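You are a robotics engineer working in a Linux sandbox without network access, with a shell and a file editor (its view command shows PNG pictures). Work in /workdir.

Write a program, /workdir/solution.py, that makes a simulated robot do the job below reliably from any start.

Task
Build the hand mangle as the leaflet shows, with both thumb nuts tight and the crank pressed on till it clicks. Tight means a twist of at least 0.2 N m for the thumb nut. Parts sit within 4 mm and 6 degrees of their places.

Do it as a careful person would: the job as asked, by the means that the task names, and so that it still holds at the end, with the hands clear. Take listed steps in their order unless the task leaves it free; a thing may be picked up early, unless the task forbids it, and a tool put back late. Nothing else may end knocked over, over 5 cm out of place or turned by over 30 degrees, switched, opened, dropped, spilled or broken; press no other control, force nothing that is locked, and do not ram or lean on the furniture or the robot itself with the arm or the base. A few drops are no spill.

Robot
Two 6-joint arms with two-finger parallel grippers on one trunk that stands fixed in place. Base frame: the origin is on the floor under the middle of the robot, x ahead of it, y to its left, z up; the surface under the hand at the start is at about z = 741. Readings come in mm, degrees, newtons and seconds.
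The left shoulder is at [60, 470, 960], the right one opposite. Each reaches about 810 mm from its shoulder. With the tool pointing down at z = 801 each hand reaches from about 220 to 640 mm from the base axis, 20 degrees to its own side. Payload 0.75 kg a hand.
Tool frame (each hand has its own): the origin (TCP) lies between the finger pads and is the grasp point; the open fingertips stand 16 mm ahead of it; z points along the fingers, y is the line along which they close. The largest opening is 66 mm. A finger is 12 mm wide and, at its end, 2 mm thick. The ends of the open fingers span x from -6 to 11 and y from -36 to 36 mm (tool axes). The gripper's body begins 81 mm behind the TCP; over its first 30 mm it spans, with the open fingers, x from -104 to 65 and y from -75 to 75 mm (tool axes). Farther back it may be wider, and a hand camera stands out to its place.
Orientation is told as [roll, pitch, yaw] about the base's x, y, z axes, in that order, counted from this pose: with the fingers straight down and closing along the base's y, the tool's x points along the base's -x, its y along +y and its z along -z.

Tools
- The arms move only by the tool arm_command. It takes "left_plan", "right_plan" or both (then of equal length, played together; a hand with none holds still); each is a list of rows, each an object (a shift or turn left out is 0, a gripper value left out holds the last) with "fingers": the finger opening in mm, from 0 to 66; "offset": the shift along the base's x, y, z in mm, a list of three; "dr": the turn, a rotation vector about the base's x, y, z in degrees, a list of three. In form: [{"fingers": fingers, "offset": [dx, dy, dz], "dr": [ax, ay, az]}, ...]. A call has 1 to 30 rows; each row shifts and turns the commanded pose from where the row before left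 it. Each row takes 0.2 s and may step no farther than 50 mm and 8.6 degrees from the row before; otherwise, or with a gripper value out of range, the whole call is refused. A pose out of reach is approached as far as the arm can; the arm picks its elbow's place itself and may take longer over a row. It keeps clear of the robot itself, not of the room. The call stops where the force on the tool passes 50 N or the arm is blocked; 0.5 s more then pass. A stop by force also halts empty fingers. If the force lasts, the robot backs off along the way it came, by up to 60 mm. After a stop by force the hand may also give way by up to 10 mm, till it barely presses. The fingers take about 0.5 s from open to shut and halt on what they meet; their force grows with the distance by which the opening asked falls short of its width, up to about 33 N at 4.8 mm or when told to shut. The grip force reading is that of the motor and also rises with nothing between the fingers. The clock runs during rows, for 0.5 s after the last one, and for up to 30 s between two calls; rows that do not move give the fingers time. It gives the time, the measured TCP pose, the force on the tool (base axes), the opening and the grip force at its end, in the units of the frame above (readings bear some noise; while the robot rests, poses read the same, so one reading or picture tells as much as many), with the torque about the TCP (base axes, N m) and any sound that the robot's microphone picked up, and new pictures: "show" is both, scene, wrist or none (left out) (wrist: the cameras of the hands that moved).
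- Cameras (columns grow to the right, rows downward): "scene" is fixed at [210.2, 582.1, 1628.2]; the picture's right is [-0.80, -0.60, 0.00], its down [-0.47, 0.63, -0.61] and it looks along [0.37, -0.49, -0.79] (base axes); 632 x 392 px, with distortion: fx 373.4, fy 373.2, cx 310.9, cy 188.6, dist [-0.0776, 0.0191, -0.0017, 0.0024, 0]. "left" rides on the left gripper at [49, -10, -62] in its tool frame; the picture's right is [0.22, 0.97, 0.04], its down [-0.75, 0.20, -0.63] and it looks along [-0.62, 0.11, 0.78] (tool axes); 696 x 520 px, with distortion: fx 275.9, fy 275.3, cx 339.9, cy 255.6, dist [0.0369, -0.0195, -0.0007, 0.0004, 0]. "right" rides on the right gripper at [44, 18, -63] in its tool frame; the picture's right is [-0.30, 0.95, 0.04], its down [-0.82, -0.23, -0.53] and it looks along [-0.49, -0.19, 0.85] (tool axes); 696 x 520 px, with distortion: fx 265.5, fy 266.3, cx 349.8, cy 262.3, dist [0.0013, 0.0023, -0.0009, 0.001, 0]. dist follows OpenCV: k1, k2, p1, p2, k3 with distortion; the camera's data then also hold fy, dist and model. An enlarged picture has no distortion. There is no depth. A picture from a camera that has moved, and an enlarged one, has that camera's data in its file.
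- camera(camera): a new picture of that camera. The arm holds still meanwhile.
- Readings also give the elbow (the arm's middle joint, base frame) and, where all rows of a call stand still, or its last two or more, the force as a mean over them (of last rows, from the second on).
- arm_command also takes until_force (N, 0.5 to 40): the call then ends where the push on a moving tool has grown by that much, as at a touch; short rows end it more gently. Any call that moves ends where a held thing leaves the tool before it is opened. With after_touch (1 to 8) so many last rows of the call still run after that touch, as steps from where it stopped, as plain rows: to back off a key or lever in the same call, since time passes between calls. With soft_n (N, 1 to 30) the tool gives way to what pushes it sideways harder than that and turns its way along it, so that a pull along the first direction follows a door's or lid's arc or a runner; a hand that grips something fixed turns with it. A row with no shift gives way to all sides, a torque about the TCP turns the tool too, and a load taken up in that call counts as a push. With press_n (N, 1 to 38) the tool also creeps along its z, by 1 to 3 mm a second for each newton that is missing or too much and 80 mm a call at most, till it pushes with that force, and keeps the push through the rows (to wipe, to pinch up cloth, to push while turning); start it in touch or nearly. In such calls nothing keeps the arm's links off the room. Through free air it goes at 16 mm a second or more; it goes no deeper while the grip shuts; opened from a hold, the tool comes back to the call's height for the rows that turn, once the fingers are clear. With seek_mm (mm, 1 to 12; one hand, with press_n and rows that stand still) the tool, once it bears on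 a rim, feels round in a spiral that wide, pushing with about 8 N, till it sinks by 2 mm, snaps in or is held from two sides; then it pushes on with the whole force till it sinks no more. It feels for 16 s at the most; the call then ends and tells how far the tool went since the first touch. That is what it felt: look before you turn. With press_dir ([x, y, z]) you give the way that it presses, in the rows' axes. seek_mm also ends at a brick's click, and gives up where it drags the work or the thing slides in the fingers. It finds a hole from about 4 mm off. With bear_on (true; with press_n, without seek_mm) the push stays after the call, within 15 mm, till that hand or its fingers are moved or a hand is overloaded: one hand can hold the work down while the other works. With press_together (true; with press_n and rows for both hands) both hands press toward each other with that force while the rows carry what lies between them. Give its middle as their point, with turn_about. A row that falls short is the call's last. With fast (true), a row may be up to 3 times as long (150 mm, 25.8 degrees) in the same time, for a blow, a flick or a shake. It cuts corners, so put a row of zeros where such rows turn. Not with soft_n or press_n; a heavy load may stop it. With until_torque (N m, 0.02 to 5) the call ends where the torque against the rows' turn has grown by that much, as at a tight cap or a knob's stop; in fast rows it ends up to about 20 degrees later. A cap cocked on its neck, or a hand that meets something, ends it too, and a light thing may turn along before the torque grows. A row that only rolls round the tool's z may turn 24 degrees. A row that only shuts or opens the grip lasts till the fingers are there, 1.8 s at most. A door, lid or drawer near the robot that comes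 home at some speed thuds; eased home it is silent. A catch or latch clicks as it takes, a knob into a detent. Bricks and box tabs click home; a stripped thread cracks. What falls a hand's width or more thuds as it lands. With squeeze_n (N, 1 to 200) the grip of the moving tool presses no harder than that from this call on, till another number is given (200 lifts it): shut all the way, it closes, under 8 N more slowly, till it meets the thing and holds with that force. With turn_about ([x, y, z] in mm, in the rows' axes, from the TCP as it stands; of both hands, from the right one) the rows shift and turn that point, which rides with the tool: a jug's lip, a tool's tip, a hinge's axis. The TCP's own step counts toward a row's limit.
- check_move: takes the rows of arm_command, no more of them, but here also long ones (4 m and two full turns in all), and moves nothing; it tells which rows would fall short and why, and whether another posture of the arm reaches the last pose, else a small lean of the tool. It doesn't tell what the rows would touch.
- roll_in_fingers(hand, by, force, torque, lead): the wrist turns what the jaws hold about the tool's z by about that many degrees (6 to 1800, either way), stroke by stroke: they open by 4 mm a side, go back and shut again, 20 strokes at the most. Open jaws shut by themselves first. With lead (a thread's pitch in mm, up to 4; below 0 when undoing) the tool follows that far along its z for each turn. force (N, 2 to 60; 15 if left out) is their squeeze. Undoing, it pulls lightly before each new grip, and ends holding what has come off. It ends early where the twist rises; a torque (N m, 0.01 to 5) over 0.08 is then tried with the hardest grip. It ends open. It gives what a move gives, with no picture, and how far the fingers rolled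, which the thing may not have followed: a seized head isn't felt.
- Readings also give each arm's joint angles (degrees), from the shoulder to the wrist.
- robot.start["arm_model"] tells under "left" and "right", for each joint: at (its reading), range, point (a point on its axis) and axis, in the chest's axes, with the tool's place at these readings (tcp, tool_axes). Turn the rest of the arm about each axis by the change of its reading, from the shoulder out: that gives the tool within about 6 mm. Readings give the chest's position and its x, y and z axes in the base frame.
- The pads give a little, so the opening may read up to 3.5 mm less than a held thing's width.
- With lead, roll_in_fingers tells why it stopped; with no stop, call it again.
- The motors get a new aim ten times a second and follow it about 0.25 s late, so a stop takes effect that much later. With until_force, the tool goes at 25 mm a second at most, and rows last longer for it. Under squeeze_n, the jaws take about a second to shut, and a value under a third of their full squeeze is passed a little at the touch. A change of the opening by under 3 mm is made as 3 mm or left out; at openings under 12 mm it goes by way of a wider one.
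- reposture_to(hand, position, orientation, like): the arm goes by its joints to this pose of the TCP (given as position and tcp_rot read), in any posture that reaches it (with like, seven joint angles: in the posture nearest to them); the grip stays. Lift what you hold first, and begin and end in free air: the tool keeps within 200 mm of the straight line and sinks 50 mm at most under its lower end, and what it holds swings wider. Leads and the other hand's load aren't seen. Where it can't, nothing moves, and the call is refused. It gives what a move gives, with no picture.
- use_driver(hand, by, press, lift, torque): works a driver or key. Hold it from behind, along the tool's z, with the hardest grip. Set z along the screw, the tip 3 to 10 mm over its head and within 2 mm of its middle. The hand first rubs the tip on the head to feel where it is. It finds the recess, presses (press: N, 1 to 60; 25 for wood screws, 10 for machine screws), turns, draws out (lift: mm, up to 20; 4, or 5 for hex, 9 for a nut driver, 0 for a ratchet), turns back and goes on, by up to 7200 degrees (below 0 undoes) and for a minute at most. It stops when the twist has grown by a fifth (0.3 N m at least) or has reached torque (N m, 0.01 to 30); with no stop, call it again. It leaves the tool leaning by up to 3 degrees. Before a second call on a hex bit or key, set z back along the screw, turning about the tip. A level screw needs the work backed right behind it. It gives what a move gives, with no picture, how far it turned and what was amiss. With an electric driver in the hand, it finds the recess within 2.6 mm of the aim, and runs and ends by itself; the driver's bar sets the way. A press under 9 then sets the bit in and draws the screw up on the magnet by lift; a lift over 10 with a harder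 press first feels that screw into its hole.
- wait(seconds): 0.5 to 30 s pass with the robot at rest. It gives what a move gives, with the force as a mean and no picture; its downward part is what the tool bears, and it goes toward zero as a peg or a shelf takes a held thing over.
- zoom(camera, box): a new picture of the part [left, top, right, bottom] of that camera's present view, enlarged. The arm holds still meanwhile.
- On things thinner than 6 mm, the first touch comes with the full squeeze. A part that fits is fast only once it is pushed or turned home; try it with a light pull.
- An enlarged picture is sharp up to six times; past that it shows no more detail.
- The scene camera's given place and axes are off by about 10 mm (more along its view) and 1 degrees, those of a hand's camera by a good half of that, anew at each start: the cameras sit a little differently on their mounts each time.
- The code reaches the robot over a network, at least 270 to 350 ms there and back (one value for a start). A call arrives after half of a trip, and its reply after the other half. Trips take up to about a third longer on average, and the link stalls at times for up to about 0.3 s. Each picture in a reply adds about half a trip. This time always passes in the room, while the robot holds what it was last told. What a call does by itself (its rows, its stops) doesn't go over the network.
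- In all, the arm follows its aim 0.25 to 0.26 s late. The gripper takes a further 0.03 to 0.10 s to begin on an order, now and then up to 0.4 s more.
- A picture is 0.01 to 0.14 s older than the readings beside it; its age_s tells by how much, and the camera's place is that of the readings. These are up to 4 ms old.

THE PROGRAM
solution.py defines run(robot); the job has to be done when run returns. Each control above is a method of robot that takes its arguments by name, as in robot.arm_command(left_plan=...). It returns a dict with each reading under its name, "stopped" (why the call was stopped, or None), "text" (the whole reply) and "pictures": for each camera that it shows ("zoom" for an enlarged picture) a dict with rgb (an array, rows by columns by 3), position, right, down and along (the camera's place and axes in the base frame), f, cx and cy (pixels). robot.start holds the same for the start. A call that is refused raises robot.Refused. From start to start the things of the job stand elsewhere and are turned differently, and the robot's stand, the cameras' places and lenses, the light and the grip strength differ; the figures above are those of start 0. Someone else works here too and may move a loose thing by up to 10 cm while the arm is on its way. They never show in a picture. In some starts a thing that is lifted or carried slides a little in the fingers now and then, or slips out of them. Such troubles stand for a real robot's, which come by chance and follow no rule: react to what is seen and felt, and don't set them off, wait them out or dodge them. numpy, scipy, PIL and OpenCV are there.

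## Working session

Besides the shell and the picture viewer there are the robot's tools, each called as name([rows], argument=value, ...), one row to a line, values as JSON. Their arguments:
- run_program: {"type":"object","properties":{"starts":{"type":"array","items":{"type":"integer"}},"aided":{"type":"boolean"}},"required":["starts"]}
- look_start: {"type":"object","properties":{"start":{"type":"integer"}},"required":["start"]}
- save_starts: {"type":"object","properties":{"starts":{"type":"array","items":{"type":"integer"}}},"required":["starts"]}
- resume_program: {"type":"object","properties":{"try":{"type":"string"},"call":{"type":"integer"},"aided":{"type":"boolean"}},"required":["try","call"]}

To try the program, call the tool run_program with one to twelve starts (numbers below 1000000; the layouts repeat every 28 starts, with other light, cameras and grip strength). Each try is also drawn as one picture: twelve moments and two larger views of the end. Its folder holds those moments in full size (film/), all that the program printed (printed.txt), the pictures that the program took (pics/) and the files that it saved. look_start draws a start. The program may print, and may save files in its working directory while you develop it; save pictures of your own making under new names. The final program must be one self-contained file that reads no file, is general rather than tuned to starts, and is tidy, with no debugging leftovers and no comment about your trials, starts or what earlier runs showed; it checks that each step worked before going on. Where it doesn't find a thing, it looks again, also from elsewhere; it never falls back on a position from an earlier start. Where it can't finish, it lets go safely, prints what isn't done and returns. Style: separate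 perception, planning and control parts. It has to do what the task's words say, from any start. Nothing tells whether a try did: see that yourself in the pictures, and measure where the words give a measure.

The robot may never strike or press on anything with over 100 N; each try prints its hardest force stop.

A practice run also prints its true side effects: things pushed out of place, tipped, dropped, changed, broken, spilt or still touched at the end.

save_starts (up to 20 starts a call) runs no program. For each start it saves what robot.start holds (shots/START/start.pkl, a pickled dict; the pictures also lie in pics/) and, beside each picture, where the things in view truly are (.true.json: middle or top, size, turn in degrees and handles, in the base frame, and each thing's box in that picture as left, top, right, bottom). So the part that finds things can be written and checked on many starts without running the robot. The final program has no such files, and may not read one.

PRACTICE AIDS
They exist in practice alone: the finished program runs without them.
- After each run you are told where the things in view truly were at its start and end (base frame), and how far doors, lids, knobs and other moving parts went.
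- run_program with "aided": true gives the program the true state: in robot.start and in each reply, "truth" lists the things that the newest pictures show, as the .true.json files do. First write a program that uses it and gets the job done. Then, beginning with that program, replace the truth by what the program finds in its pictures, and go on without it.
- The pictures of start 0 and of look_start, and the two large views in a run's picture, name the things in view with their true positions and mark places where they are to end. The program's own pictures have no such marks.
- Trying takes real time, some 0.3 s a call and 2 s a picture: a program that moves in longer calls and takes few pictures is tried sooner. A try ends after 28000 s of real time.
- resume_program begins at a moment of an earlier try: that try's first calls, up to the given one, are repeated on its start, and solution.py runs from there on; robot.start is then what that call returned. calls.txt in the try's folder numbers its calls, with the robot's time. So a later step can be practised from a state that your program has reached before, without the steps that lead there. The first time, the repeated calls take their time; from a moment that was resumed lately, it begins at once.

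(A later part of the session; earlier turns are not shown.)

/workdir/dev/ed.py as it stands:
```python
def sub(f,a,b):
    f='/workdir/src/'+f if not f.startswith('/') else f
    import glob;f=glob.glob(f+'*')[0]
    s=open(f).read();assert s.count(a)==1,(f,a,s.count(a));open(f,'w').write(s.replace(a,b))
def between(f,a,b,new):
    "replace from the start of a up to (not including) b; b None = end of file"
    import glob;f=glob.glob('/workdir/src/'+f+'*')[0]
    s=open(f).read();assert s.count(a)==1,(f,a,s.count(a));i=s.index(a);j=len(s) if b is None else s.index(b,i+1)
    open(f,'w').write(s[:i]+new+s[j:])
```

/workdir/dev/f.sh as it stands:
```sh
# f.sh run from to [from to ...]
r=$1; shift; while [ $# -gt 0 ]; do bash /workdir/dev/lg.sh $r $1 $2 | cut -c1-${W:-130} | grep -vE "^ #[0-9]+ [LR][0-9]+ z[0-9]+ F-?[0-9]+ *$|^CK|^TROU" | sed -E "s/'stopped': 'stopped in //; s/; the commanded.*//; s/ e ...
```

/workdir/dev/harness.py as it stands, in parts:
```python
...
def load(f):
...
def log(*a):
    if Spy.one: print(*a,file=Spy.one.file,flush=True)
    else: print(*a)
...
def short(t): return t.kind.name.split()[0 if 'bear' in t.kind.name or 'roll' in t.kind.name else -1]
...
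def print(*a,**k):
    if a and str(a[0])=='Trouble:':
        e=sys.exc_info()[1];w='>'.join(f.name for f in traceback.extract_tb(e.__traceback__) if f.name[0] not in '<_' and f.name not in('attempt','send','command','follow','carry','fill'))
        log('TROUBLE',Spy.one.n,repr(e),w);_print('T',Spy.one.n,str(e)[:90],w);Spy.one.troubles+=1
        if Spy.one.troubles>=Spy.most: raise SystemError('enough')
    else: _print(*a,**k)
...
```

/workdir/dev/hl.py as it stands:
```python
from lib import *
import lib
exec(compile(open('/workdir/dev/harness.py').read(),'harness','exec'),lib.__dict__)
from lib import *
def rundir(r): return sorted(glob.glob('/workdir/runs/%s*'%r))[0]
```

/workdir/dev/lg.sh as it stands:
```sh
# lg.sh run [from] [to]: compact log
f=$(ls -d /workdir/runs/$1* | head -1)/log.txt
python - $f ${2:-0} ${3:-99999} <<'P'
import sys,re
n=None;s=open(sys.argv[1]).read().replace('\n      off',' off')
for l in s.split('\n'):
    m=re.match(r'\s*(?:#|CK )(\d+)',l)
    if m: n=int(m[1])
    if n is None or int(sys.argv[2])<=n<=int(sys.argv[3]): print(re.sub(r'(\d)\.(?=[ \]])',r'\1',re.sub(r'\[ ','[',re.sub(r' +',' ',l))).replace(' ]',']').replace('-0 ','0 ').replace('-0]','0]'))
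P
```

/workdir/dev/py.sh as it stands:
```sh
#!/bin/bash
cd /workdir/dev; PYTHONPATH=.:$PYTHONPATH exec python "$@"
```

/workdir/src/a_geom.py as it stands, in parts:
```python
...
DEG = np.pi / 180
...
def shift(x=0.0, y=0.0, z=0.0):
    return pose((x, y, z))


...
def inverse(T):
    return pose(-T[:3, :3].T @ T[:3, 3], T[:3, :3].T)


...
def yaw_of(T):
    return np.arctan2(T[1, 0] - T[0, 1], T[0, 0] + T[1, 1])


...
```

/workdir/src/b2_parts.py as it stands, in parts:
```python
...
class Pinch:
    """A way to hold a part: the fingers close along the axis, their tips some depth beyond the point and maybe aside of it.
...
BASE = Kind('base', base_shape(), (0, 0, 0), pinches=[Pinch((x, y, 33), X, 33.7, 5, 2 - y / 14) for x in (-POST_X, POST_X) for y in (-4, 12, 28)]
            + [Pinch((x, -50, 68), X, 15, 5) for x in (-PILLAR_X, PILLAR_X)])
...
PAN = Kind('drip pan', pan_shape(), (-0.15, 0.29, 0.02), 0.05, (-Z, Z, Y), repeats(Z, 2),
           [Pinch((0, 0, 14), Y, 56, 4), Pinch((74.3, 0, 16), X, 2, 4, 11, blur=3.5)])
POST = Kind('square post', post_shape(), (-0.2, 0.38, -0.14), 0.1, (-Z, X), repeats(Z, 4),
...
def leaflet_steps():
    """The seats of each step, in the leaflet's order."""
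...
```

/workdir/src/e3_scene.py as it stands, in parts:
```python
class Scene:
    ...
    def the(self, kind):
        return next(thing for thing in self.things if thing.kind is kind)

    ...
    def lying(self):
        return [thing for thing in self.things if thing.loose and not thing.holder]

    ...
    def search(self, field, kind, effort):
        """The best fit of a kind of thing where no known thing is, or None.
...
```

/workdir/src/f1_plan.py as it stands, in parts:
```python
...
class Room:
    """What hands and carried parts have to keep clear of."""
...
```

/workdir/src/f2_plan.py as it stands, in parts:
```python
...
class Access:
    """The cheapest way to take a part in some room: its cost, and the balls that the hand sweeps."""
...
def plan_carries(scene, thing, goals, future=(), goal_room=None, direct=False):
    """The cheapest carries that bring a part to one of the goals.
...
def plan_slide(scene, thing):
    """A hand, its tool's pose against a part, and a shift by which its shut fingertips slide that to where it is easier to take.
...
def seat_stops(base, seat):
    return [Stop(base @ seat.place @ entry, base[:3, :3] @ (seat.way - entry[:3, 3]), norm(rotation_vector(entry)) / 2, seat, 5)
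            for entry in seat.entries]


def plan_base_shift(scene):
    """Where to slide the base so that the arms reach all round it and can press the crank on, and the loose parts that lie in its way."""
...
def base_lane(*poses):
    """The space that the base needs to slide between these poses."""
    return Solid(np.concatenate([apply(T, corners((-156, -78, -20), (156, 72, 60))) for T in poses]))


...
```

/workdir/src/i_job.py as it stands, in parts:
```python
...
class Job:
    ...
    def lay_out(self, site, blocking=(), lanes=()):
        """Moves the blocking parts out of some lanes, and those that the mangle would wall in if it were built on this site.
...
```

run_program(starts=[123,126,98,120,111,42])

```text
start 123: the program ran to its end; ended at 504 s after 234 calls; force stops 0; side effects: none; picture: runs/064_start123/film.png
truly, at the start (base frame, mm): mangle base middle [584.0, -58.0, 789.0], turned -107.0 degrees; drip pan middle [630.0, 167.0, 756.0], turned 176.0 degrees; feed shelf middle [385.0, 25.0, 748.0], turned 59.0 degrees; top bar middle [542.0, 235.0, 753.0], turned 180.0 degrees; long axle roller middle [559.0, 388.0, 768.0], turned 86.0 degrees; short axle roller middle [552.0, 313.0, 768.0], turned 86.0 degrees; square post middle [615.0, -265.0, 844.0], turned 5.0 degrees; beech bearing middle [521.0, -276.0, 763.0], turned 94.0 degrees; red bearing middle [349.0, -387.0, 769.0], turned -172.0 degrees; black bearing middle [528.0, -601.0, 752.0], turned -75.0 degrees; pressure spring middle [485.0, -379.0, 760.0], turned -63.0 degrees; thick washer middle [417.0, -405.0, 756.0], turned -77.0 degrees; square post middle [591.0, -332.0, 844.0], turned -87.0 degrees; beech bearing middle [527.0, -333.0, 763.0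], turned -91.0 degrees; red bearing middle [460.0, -236.0, 768.0], turned -174.0 degrees; black bearing middle [754.0, -448.0, 752.0], turned -119.0 degrees
truly, at the end (base frame, mm): mangle base middle [434.0, -18.0, 789.0], turned -93.0 degrees; drip pan middle [440.0, -19.0, 762.0], turned 87.0 degrees; feed shelf middle [384.0, -569.0, 748.0], turned 1.0 degrees; top bar middle [542.0, 235.0, 753.0], turned 180.0 degrees; long axle roller middle [559.0, 388.0, 768.0], turned 86.0 degrees; short axle roller middle [552.0, 313.0, 768.0], turned 86.0 degrees; square post middle [615.0, -265.0, 844.0], turned 5.0 degrees; beech bearing middle [521.0, -276.0, 763.0], turned 94.0 degrees; red bearing middle [349.0, -387.0, 769.0], turned -172.0 degrees; black bearing middle [528.0, -601.0, 752.0], turned -75.0 degrees; pressure spring middle [485.0, -379.0, 760.0], turned -63.0 degrees; thick washer middle [417.0, -405.0, 756.0], turned -77.0 degrees; square post middle [591.0, -332.0, 844.0], turned -87.0 degrees; beech bearing middle [527.0, -333.0, 763.0], turned -91.0 degrees; red bearing middle [460.0, -236.0, 768.0], turned -174.0 degrees; black bearing middle [754.0, -448.0, 752.0], turned -119.0 degrees
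T 42 the left camera doesn't show the feed shelf in its place make_room>lay_out>pick>reach_for>close_in>look
T 124 stopped in row 17 (left hand): the held thing left the tool; the commanded pose is now the make_room>slide_base>push_together
["a square post isn't in its place", "a square post isn't in its place", "a beech bearing isn't in its place"]
calls 234 time 503.3 cpu 90 MB 339

start 126: the program ran to its end; ended at 590 s after 278 calls; force stops 0; side effects: none; picture: runs/064_start126/film.png
truly, at the start (base frame, mm): mangle base middle [566.0, 18.0, 798.0], turned -107.0 degrees; drip pan middle [679.0, 225.0, 766.0], turned 172.0 degrees; feed shelf middle [439.0, 192.0, 760.0], turned 118.0 degrees; top bar middle [598.0, 301.0, 763.0], turned 170.0 degrees; long axle roller middle [649.0, 453.0, 778.0], turned 75.0 degrees; short axle roller middle [627.0, 381.0, 778.0], turned 75.0 degrees; square post middle [578.0, -189.0, 853.0], turned 91.0 degrees; beech bearing middle [447.0, -485.0, 766.0], turned 113.0 degrees; red bearing middle [500.0, -271.0, 778.0], turned 105.0 degrees; black bearing middle [295.0, -471.0, 761.0], turned 84.0 degrees; pressure spring middle [419.0, -298.0, 770.0], turned -167.0 degrees; thick washer middle [374.0, -282.0, 766.0], turned -85.0 degrees; square post middle [588.0, -262.0, 853.0], turned -4.0 degrees; beech bearing middle [210.0, -395.0, 766.0], turned -15.0 degrees; red bearing middle [343.0, -124.0, 778.0], turned 158.0 degrees; black bearing middle [451.0, -233.0, 767.0], turned -87.0 degrees
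truly, at the end (base frame, mm): mangle base middle [450.0, 56.0, 798.0], turned -110.0 degrees; drip pan middle [456.0, 54.0, 772.0], turned 69.0 degrees; feed shelf middle [599.0, 558.0, 757.0], turned 166.0 degrees; top bar middle [598.0, 301.0, 763.0], turned 170.0 degrees; long axle roller middle [649.0, 453.0, 778.0], turned 75.0 degrees; short axle roller middle [627.0, 381.0, 778.0], turned 75.0 degrees; square post middle [578.0, -189.0, 853.0], turned 91.0 degrees; beech bearing middle [447.0, -485.0, 766.0], turned 113.0 degrees; red bearing middle [500.0, -271.0, 778.0], turned 105.0 degrees; black bearing middle [295.0, -471.0, 761.0], turned 84.0 degrees; pressure spring middle [419.0, -298.0, 770.0], turned -167.0 degrees; thick washer middle [374.0, -282.0, 766.0], turned -85.0 degrees; square post middle [588.0, -262.0, 853.0], turned -4.0 degrees; beech bearing middle [210.0, -395.0, 766.0], turned -15.0 degrees; red bearing middle [343.0, -124.0, 778.0], turned 158.0 degrees; black bearing middle [451.0, -233.0, 767.0], turned -87.0 degrees
T 135 the drip pan has moved in the fingers put>lower>rub>watch
T 153 no hand gets a useful hold of the drip pan 
T 199 the left camera doesn't show the drip pan in its place pick>reach_for>close_in>look
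["a square post isn't in its place", "a square post isn't in its place", "a beech bearing isn't in its place"]
calls 278 time 589.8 cpu 86 MB 323

start 98: the program ran to its end; ended at 507 s after 264 calls; force stops 0; side effects: none; picture: runs/064_start98/film.png
truly, at the start (base frame, mm): mangle base middle [566.0, 18.0, 798.0], turned -107.0 degrees; drip pan middle [679.0, 225.0, 766.0], turned 172.0 degrees; feed shelf middle [439.0, 192.0, 760.0], turned 118.0 degrees; top bar middle [598.0, 301.0, 763.0], turned 170.0 degrees; long axle roller middle [649.0, 452.0, 778.0], turned 75.0 degrees; short axle roller middle [627.0, 381.0, 778.0], turned 75.0 degrees; square post middle [578.0, -189.0, 853.0], turned 90.0 degrees; beech bearing middle [447.0, -485.0, 766.0], turned 113.0 degrees; red bearing middle [500.0, -271.0, 778.0], turned 105.0 degrees; black bearing middle [295.0, -471.0, 761.0], turned 84.0 degrees; pressure spring middle [419.0, -298.0, 770.0], turned -167.0 degrees; thick washer middle [374.0, -282.0, 766.0], turned -85.0 degrees; square post middle [588.0, -262.0, 853.0], turned -4.0 degrees; beech bearing middle [210.0, -395.0, 766.0], turned -15.0 degrees; red bearing middle [343.0, -124.0, 778.0], turned 158.0 degrees; black bearing middle [451.0, -233.0, 767.0], turned -87.0 degrees
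truly, at the end (base frame, mm): mangle base middle [460.0, 55.0, 798.0], turned -106.0 degrees; drip pan middle [466.0, 53.0, 772.0], turned 74.0 degrees; feed shelf middle [606.0, 561.0, 757.0], turned 165.0 degrees; top bar middle [598.0, 301.0, 763.0], turned 170.0 degrees; long axle roller middle [649.0, 452.0, 778.0], turned 75.0 degrees; short axle roller middle [627.0, 381.0, 778.0], turned 75.0 degrees; square post middle [578.0, -189.0, 853.0], turned 90.0 degrees; beech bearing middle [447.0, -485.0, 766.0], turned 113.0 degrees; red bearing middle [500.0, -271.0, 778.0], turned 105.0 degrees; black bearing middle [295.0, -471.0, 761.0], turned 84.0 degrees; pressure spring middle [419.0, -298.0, 770.0], turned -167.0 degrees; thick washer middle [374.0, -282.0, 766.0], turned -85.0 degrees; square post middle [588.0, -262.0, 853.0], turned -4.0 degrees; beech bearing middle [210.0, -395.0, 766.0], turned -15.0 degrees; red bearing middle [343.0, -124.0, 778.0], turned 158.0 degrees; black bearing middle [451.0, -233.0, 767.0], turned -87.0 degrees
T 107 the drip pan has moved in the fingers put>bring_over>watch
T 167 the drip pan doesn't go into its place put
T 237 the drip pan doesn't sit in its place put>check_seat
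["a square post isn't in its place", "a square post isn't in its place", "a beech bearing isn't in its place"]
calls 264 time 506.6 cpu 89 MB 338

start 120: the program ran to its end; ended at 331 s after 153 calls; force stops 0; side effects: none; picture: runs/064_start120/film.png
truly, at the start (base frame, mm): mangle base middle [482.0, -149.0, 779.0], turned -108.0 degrees; drip pan middle [589.0, 72.0, 747.0], turned 170.0 degrees; feed shelf middle [396.0, 74.0, 744.0], turned -45.0 degrees; top bar middle [517.0, 152.0, 744.0], turned 173.0 degrees; long axle roller middle [557.0, 296.0, 759.0], turned 80.0 degrees; short axle roller middle [543.0, 222.0, 759.0], turned 80.0 degrees; square post middle [552.0, -390.0, 834.0], turned 70.0 degrees; beech bearing middle [455.0, -344.0, 753.0], turned 96.0 degrees; red bearing middle [434.0, -420.0, 759.0], turned -112.0 degrees; black bearing middle [214.0, -464.0, 748.0], turned 158.0 degrees; pressure spring middle [348.0, -483.0, 751.0], turned -5.0 degrees; thick washer middle [314.0, -442.0, 747.0], turned -116.0 degrees; square post middle [529.0, -451.0, 834.0], turned 70.0 degrees; beech bearing middle [523.0, -612.0, 751.0], turned 135.0 degrees; red bearing middle [606.0, -148.0, 753.0], turned -36.0 degrees; black bearing middle [322.0, -609.0, 742.0], turned 159.0 degrees
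truly, at the end (base frame, mm): mangle base middle [365.0, -93.0, 779.0], turned -94.0 degrees; drip pan middle [371.0, -92.0, 753.0], turned -94.0 degrees; feed shelf middle [495.0, 404.0, 738.0], turned -15.0 degrees; top bar middle [517.0, 152.0, 744.0], turned 173.0 degrees; long axle roller middle [557.0, 296.0, 759.0], turned 80.0 degrees; short axle roller middle [543.0, 222.0, 759.0], turned 80.0 degrees; square post middle [552.0, -390.0, 834.0], turned 70.0 degrees; beech bearing middle [455.0, -344.0, 753.0], turned 96.0 degrees; red bearing middle [434.0, -420.0, 759.0], turned -112.0 degrees; black bearing middle [214.0, -464.0, 748.0], turned 158.0 degrees; pressure spring middle [348.0, -483.0, 751.0], turned -5.0 degrees; thick washer middle [314.0, -442.0, 747.0], turned -116.0 degrees; square post middle [529.0, -451.0, 834.0], turned 70.0 degrees; beech bearing middle [523.0, -612.0, 751.0], turned 135.0 degrees; red bearing middle [606.0, -148.0, 753.0], turned -36.0 degrees; black bearing middle [322.0, -609.0, 742.0], turned 159.0 degrees
T 88 the base has been moved make_room>slide_base
["a square post isn't in its place", "a square post isn't in its place", "a beech bearing isn't in its place"]
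calls 153 time 330.6 cpu 79 MB 280

start 111: the program ran to its end; ended at 442 s after 182 calls; force stops 0; side effects: none; picture: runs/064_start111/film.png
truly, at the start (base frame, mm): mangle base middle [545.0, -98.0, 791.0], turned -101.0 degrees; drip pan middle [651.0, 95.0, 758.0], turned 172.0 degrees; feed shelf middle [421.0, 54.0, 754.0], turned -92.0 degrees; top bar middle [554.0, 175.0, 755.0], turned 169.0 degrees; long axle roller middle [614.0, 315.0, 770.0], turned 85.0 degrees; short axle roller middle [584.0, 246.0, 770.0], turned 82.0 degrees; square post middle [566.0, -352.0, 846.0], turned 71.0 degrees; beech bearing middle [496.0, -306.0, 765.0], turned -164.0 degrees; red bearing middle [457.0, -377.0, 770.0], turned -123.0 degrees; black bearing middle [445.0, -641.0, 754.0], turned -171.0 degrees; pressure spring middle [372.0, -444.0, 762.0], turned -168.0 degrees; thick washer middle [334.0, -424.0, 758.0], turned 64.0 degrees; square post middle [520.0, -415.0, 846.0], turned 60.0 degrees; beech bearing middle [303.0, -557.0, 759.0], turned -56.0 degrees; red bearing middle [381.0, -105.0, 764.0], turned -174.0 degrees; black bearing middle [323.0, -267.0, 760.0], turned 47.0 degrees
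truly, at the end (base frame, mm): mangle base middle [404.0, -69.0, 791.0], turned -94.0 degrees; drip pan middle [410.0, -70.0, 764.0], turned 87.0 degrees; feed shelf middle [663.0, -609.0, 750.0], turned -165.0 degrees; top bar middle [554.0, 175.0, 755.0], turned 169.0 degrees; long axle roller middle [614.0, 315.0, 770.0], turned 85.0 degrees; short axle roller middle [584.0, 246.0, 770.0], turned 82.0 degrees; square post middle [566.0, -352.0, 846.0], turned 71.0 degrees; beech bearing middle [496.0, -306.0, 765.0], turned -164.0 degrees; red bearing middle [457.0, -377.0, 770.0], turned -123.0 degrees; black bearing middle [445.0, -641.0, 754.0], turned -171.0 degrees; pressure spring middle [372.0, -444.0, 762.0], turned -168.0 degrees; thick washer middle [334.0, -424.0, 758.0], turned 64.0 degrees; square post middle [520.0, -415.0, 846.0], turned 60.0 degrees; beech bearing middle [303.0, -557.0, 759.0], turned -56.0 degrees; red bearing middle [486.0, 438.0, 764.0], turned 0.0 degrees; black bearing middle [323.0, -267.0, 760.0], turned 47.0 degrees
["a square post isn't in its place", "a square post isn't in its place", "a beech bearing isn't in its place"]
calls 182 time 441.6 cpu 97 MB 302

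start 42: the program ran to its end; ended at 415 s after 191 calls; force stops 0; side effects: none; picture: runs/064_start42/film.png
truly, at the start (base frame, mm): mangle base middle [566.0, 18.0, 798.0], turned -107.0 degrees; drip pan middle [679.0, 225.0, 766.0], turned 172.0 degrees; feed shelf middle [439.0, 192.0, 760.0], turned 118.0 degrees; top bar middle [598.0, 301.0, 763.0], turned 170.0 degrees; long axle roller middle [649.0, 452.0, 778.0], turned 75.0 degrees; short axle roller middle [627.0, 381.0, 778.0], turned 75.0 degrees; square post middle [578.0, -189.0, 853.0], turned 90.0 degrees; beech bearing middle [447.0, -485.0, 766.0], turned 113.0 degrees; red bearing middle [500.0, -271.0, 778.0], turned 105.0 degrees; black bearing middle [295.0, -471.0, 761.0], turned 84.0 degrees; pressure spring middle [419.0, -298.0, 770.0], turned -167.0 degrees; thick washer middle [374.0, -282.0, 766.0], turned -85.0 degrees; square post middle [588.0, -262.0, 853.0], turned -4.0 degrees; beech bearing middle [210.0, -395.0, 766.0], turned -15.0 degrees; red bearing middle [343.0, -124.0, 778.0], turned 158.0 degrees; black bearing middle [451.0, -233.0, 767.0], turned -87.0 degrees
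truly, at the end (base frame, mm): mangle base middle [467.0, 52.0, 798.0], turned -108.0 degrees; drip pan middle [473.0, 51.0, 772.0], turned 71.0 degrees; feed shelf middle [603.0, 558.0, 757.0], turned 165.0 degrees; top bar middle [598.0, 301.0, 763.0], turned 170.0 degrees; long axle roller middle [649.0, 452.0, 778.0], turned 75.0 degrees; short axle roller middle [627.0, 381.0, 778.0], turned 75.0 degrees; square post middle [578.0, -189.0, 853.0], turned 90.0 degrees; beech bearing middle [447.0, -485.0, 766.0], turned 113.0 degrees; red bearing middle [500.0, -271.0, 778.0], turned 105.0 degrees; black bearing middle [295.0, -471.0, 761.0], turned 84.0 degrees; pressure spring middle [419.0, -298.0, 770.0], turned -167.0 degrees; thick washer middle [374.0, -282.0, 766.0], turned -85.0 degrees; square post middle [588.0, -262.0, 853.0], turned -4.0 degrees; beech bearing middle [210.0, -395.0, 766.0], turned -15.0 degrees; red bearing middle [343.0, -124.0, 778.0], turned 158.0 degrees; black bearing middle [451.0, -233.0, 767.0], turned -87.0 degrees
T 42 the right camera doesn't show the thumb nut in its place make_room>lay_out>pick>reach_for>close_in>look
["a square post isn't in its place", "a square post isn't in its place", "a beech bearing isn't in its place"]
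calls 191 time 415.3 cpu 85 MB 358
```

```bash
cd /workdir; for s in 123 126 98 120 111 42; do echo == $s; grep -h "PICK pan\|PUT pan\|TROUBLE.*pan\|NUDGE\|seated" runs/064_start$s/log.txt | cut -c1-150; done; cd dev; W=150 bash f.sh 064_start98 96 108
```

```text
== 123
PICK pan left pinch (0, 0, 14) skew [0. 0.] lean 29/29 from [637.5 160.8 744.7] to [496.  490.  740.6] table t434
PUT pan left pinch (0, 0, 14) skew [0. 0.] lean 29/30 from [639.  158.1 779.1] to [496.  490.  740.7] table t447
PICK pan left pinch (0, 0, 14) skew [0. 0.] lean 14/15 from [493.1 490.8 739.2] to [445.2 -24.  752. ] seat t461
PUT pan left pinch (0, 0, 14) skew [0. 0.] lean 16/15 from [487.7 493.4 771.2] to [445.2 -24.  752. ] seat t472
   seated [ 0.1 -0.3 -1.1 -0.   0.4  0.2]
== 126
PICK pan left pinch (74.3, 0, 16) skew [0. 0.] lean 14/15 from [687.9 222.3 753.7] to [469.7  52.1 761.9] seat t221
PUT pan left pinch (74.3, 0, 16) skew [0. 0.] lean 15/17 from [686.9 223.7 785.6] to [469.7  52.1 761.9] seat t240
TROUBLE 135 Trouble('the drip pan has moved in the fingers') put>lower>rub>watch
PUT pan left pinch (74.3, 0, 16) skew [0. 0.] lean 30/30 from [473.9  58.4 778.8] to [664.  112.  749.9] table t290
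PICK pan left pinch (74.3, 0, 16) skew [ 0. 22.] lean 2/0 from [650.6 105.3 749.7] to [468.7  53.4 762. ] seat t308
TROUBLE 153 Trouble('no hand gets a useful hold of the drip pan') 
PICK pan left pinch (74.3, 0, 16) skew [20.  0.] lean 16/14 from [599.4 117.9 765. ] to [462.9  53.  761.6] seat t408
TROUBLE 199 Lost("the left camera doesn't show the drip pan in its place") pick>reach_for>close_in>look
PICK pan left pinch (74.3, 0, 16) skew [ 20. -12.] lean 12/15 from [607.5 111.  747.8] to [462.2  52.8 761.1] seat t534
PUT pan left pinch (74.3, 0, 16) skew [0. 0.] lean 17/12 from [633.5 109.7 798.7] to [462.2  52.8 761.1] seat t549
   seated [-0.4  0.4 -1.4 -0.4  0.7 -0.9]
== 98
PICK pan left pinch (74.3, 0, 16) skew [0. 0.] lean 13/15 from [687.4 223.1 752.3] to [471.6  52.1 761.6] seat t216
PUT pan left pinch (74.3, 0, 16) skew [0. 0.] lean 14/17 from [689.2 222.8 787.6] to [471.6  52.1 761.6] seat t234
TROUBLE 107 Trouble('the drip pan has moved in the fingers') put>bring_over>watch
PUT pan left pinch (74.3, 0, 16) skew [0. 0.] lean 17/35 from [467.   62.  906.3] to [608.  112.  749.6] table t244
PICK pan left pinch (74.3, 0, 16) skew [ 20. -12.] lean 11/15 from [615.2 106.4 749. ] to [471.5  52.8 761.5] seat t256
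PUT pan left pinch (74.3, 0, 16) skew [0. 0.] lean 17/9 from [642.4 100.8 811.2] to [471.5  52.8 761.5] seat t269
TROUBLE 167 Trouble("the drip pan doesn't go into its place") put
PICK pan left pinch (74.3, 0, 16) skew [0. 0.] lean 8/7 from [391.8 138.4 746.4] to [471.4  52.7 761.2] seat t417
PUT pan left pinch (74.3, 0, 16) skew [0. 0.] lean 7/9 from [389.1 129.6 780.6] to [471.4  52.7 761.2] seat t435
TROUBLE 237 Trouble("the drip pan doesn't sit in its place") put>check_seat
PICK pan left pinch (0, 0, 14) skew [0. 0.] lean 10/7 from [475.8  51.9 763.6] to [471.3  52.9 761.2] seat t466
PUT pan left pinch (0, 0, 14) skew [0. 0.] lean 10/7 from [476.9  49.9 796.6] to [471.3  52.9 761.2] seat t478
   seated [ 0.3  0.7 -1.5  0.1  0.2 -0.1]
== 120
PICK pan left pinch (0, 0, 14) skew [0. 0.] lean 37/37 from [589.9  72.  737.2] to [496.  -56.  731.7] table t245
PUT pan left pinch (0, 0, 14) skew [0. 0.] lean 36/37 from [588.9  73.  769.6] to [496.  -56.  731.9] table t262
PICK pan right pinch (0, 0, 14) skew [0. 0.] lean 15/14 from [499.2 -58.1 731.5] to [371.2 -93.5 744. ] seat t286
PUT pan right pinch (0, 0, 14) skew [0. 0.] lean 16/15 from [503.9 -57.5 765.5] to [371.2 -93.5 744. ] seat t300
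   seated [-0.8  0.5 -0.8 -1.5  0.4  0.2]
== 111
PICK pan left pinch (74.3, 0, 16) skew [-20. -22.] lean 7/7 from [659.5  91.  746.6] to [415.7 -72.2 754.6] seat t360
PUT pan left pinch (74.3, 0, 16) skew [0. 0.] lean 24/19 from [660.2  57.6 800.2] to [664.  406.  742.4] table t373
PICK pan left pinch (74.3, 0, 16) skew [0. 0.] lean 7/7 from [660.2 405.9 742.1] to [415.9 -72.4 754.5] seat t385
PUT pan left pinch (74.3, 0, 16) skew [0. 0.] lean 7/9 from [658.3 406.5 772.8] to [415.9 -72.4 754.5] seat t396
   seated [ 0.8  0.6 -1.3 -1.  -0.   0.6]
== 42
PICK pan left pinch (0, 0, 14) skew [0. 0.] lean 38/37 from [686.4 222.2 753.8] to [398.  168.  749.4] table t348
PUT pan left pinch (0, 0, 14) skew [0. 0.] lean 37/37 from [686.1 223.5 787.9] to [398.  168.  749.4] table t360
PICK pan left pinch (0, 0, 14) skew [0. 0.] lean 6/7 from [401.6 164.7 748.6] to [477.5  49.  761.4] seat t378
PUT pan left pinch (0, 0, 14) skew [0. 0.] lean 6/7 from [405.4 164.5 781.2] to [477.5  49.  761.4] seat t390
   seated [-0.5  0.7 -1.2  0.4  0.7 -0.2]
 #98 base 84/277 | pan 94/553 d1.7,0.3 | bar 94/143 d0.8,0.2
 #99 L3 z809 F3 off -0.7,-0.6,1.9
 #100 base 83/202 | pan 83/445 
 #101 L5 z777 F3 off 0.8,-0.1,-0.1
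 #102 L1 z778 F1 w2.2 
 #103 L4 z811 F-4 off -0.2,-1.0,0.4
 #104 base 82/323 | pan* 72>77/314 d0.2,1.8 | bar 91/32
PUT pan left pinch (74.3, 0, 16) skew [0 0] lean 14/17 from [689.2 222.8 787.6] to [471.6 52.1 761.6] seat t234
 #107 base 77/213 | pan* 71>81/320 d3.5,18.0 
 arrived False h 143.6 [-19.8 39.1 137.1 -18.2 -3.6 6.6]
 #108 base 73/217 | pan* 82/320 
PUT pan left pinch (74.3, 0, 16) skew [0 0] lean 17/35 from [467 62 906.3] to [608 112 749.6] table t244
```

```bash
cd /workdir/dev; python - <<'E'
from ed import *
sub('b2','Pinch((74.3, 0, 16), X, 2, 4, 11, blur=3.5)','Pinch((74.3, 0, 16), X, 2, 4, 26, blur=3.5)')
E
cat > /tmp/pan4.py <<'E'
from hl import *
import re,sys
lib.log=lambda *a:None
ds=sorted(glob.glob('/workdir/runs/055_*')+glob.glob('/workdir/runs/059_*')+glob.glob('/workdir/runs/06[024]_*'))
for d in ds[int(sys.argv[1])::2]:
    m=re.search(r'CK (\d+) pan',open(d+'/log.txt').read())
    if not m: continue
    job=load(d+'/ck_%04d.pkl'%int(m[1]));S=job.scene;p=S.the(PAN)
    a=Access(S,p,Room(S,*S.lying())).cost
    if a<3.5: continue
    f=lambda cs:[(c.hand.name[0],'end' if c.pinch.blur else 'side',(np.array(c.source.skew)/DEG).round().tolist() if any(c.source.skew) else '') for c in cs]
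    out=f(plan_carries(S,p,seat_stops(S.the(BASE).pose,leaflet_steps()[0][0])))
    s=''
    if a>13:
        pl=plan_slide(S,p)
        s='slide None'
        if pl:
            p.local=inverse(p.parent.pose)@shift(*pl[2])@p.pose
            s='slide %s -> %.1f %s'%(pl[2][:2],Access(S,p,Room(S,*S.lying())).cost,f(plan_carries(S,p,seat_stops(S.the(BASE).pose,leaflet_steps()[0][0]))))
    print(d[-12:],int(d.split('start')[1])%28,'%.1f'%a,out,s,flush=True)
E
(timeout 560 ./py.sh /tmp/pan4.py 0 > /tmp/o1.txt 2>&1 & timeout 560 ./py.sh /tmp/pan4.py 1 > /tmp/o2.txt 2>&1; wait); sort -k2n /tmp/o1.txt /tmp/o2.txt | tr -d "'" | cut -c1-220
```

```text
/059_start23 23 13.8 [(l, end, ), (r, side, )] slide None
060_start107 23 13.8 [(l, end, ), (r, end, ), (r, side, )] slide None
/059_start27 27 8.9 [(l, side, ), (l, side, )] 
060_start111 27 19.1 [(l, end, [-38.0, 22.0]), (r, side, )] slide None
064_start111 27 19.2 [(l, end, [-20.0, -22.0])] slide None
```

```bash
cd /workdir/dev; cat > /tmp/pan5.py <<'E'
from hl import *
import re,sys
lib.log=lambda *a:None
f=lambda cs:[(c.hand.name[0],'end' if c.pinch.blur else 'side',c.goal[:2,3].round()) for c in cs]
for r in sys.argv[1:]:
    d=rundir(r);txt=open(d+'/log.txt').read()
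    job=load(d+'/ck_%04d.pkl'%int(re.search(r'CK (\d+) pan',txt)[1]));S=job.scene;p=S.the(PAN)
    out=f(plan_carries(S,p,seat_stops(S.the(BASE).pose,leaflet_steps()[0][0])))
    job=load(d+'/ck_%04d.pkl'%int(re.search(r'CK (\d+) make_room',txt)[1]));S=job.scene
    T,bl=plan_base_shift(S);moved_=[]
    job.carry=lambda t,*a:(moved_.append((short(t),f(plan_carries(S,t,*a)) if t.kind is PAN else '')),False)[1]
    job.lay_out(T,bl,[base_lane(S.the(BASE).pose,T)])
    print(r,out,'| site',T[:2,3],int(yaw_of(T)/DEG),re.search(r'SLIDE.*',txt)[0],moved_,flush=True)
E
(timeout 560 ./py.sh /tmp/pan5.py 064_start98 064_start126 064_start123 060_start107 > /tmp/o1.txt 2>&1 & timeout 560 ./py.sh /tmp/pan5.py 064_start111 062_start120 059_start23 060_start111 > /tmp/o2.txt 2>&1; wait); cat /tmp/o1.txt /tmp/o2.txt | tr -d "'" | sed 's/array//g' | cut -c1-330
```

```text
064_start98 [(l, end, ([472.,  52.]))] | site [461.8  56.9] -106 SLIDE 2 [ 571.8   16.9 -106.8] [ 461.8   56.9 -106.8] [(nut, ), (shelf, )]
064_start126 [(l, end, ([470.,  52.]))] | site [462.7  56.7] -106 SLIDE 2 [ 572.8   16.7 -106.9] [ 462.7   56.7 -106.9] [(nut, ), (shelf, )]
064_start123 [(l, side, ([496., 490.])), (l, side, ([445., -24.]))] | site [438.7 -24.2] -91 SLIDE 2 [ 589.1  -64.9 -107.2] [439.3 -24.5 -91.2] [(shelf, )]
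060_start107 [(l, end, ([566.,   0.])), (r, end, ([ 552., -182.])), (r, side, ([ 396., -116.]))] | site [ 389.1 -116.7] -88 SLIDE 1 [ 539.1 -136.6  -92.9] [ 479.6 -128.7  -92.9] [(red, ), (black, )]
064_start111 [(l, end, ([416., -72.]))] | site [400.6 -72.4] -93 SLIDE 2 [ 550.5 -102.4 -101.9] [400.6 -72.4 -93.8] [(red, ), (nut, ), (shelf, )]
062_start120 [(l, end, ([496., -56.])), (r, side, ([377., -91.]))] | site [364.  -87.8] -96 SLIDE 2 [ 484.3 -147.8 -108. ] [364.  -87.8 -96. ] [(nut, ), (nut, ), (shelf, )]
059_start23 [(l, end, ([384., -56.])), (r, side, ([ 544., -137.]))] | site [ 387.9 -117.1] -88 SLIDE [ 537.7 -137.3  -93. ] [ 387.9 -117.1  -88.9] [(red, ), (black, )]
060_start111 [(l, end, ([552., -56.])), (r, side, ([415., -75.]))] | site [401.6 -72.2] -93 SLIDE 2 [ 551.6 -102.1 -101.8] [401.6 -72.2 -93.8] [(red, ), (nut, ), (shelf, )]
```

```bash
cd /workdir; python dev/clean.py; diff solution.py solution_063.py; cp -r src src_bak_1410
```

```text
unused []
undefined set()
lines 3417 longest 150 prints 3 open []
681c681
<            [Pinch((0, 0, 14), Y, 56, 4), Pinch((74.3, 0, 16), X, 2, 4, 26, blur=3.5)])
---
>            [Pinch((0, 0, 14), Y, 56, 4), Pinch((74.3, 0, 16), X, 2, 4, 11, blur=3.5)])
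1385,1386c1385
<         A nut may still stand high, but no corner of the pan may ride on the base's ribs.
<         What is threaded on a post can only seem to be a little aside or low.
---
>         A nut may still stand high, the pan less than others; what is threaded on a post can only seem to be a little aside or low.
1391,1392c1390
<         if self.kind is NUT:
<             twist[2] -= np.clip(twist[2], 0, 8)
---
>         twist[2] += {NUT: -1, PAN: 1.3}.get(self.kind, 0) * np.clip(twist[2], 0, 8)
1395,1396c1393
<         riding = apply(self.local - place, self.kind.shape.vertices)[:, 2].max() * (self.kind is PAN)
<         return max(riding / 1.3, norm(twist[:3]) / 4, norm(twist[3:] - twist[3:] @ axle * axle) / max(6 * DEG, 3 / self.kind.shape.radius))
---
>         return max(norm(twist[:3]) / 4, norm(twist[3:] - twist[3:] @ axle * axle) / max(6 * DEG, 3 / self.kind.shape.radius))
3013c3010
< def check_seat(arm, thing, doubtful):
---
> def check_seat(arm, thing):
3016c3013
<     for view in plan_views(arm.scene, arm.hand, thing, 170, 2 * (doubtful or not seen or thing.misfit > 1)):
---
>     for view in plan_views(arm.scene, arm.hand, thing, 170, 2 * (not seen or thing.misfit > 1)):
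3043c3040
<         check_seat(arm, thing, carry.pinch.blur > 0)
---
>         check_seat(arm, thing)
```

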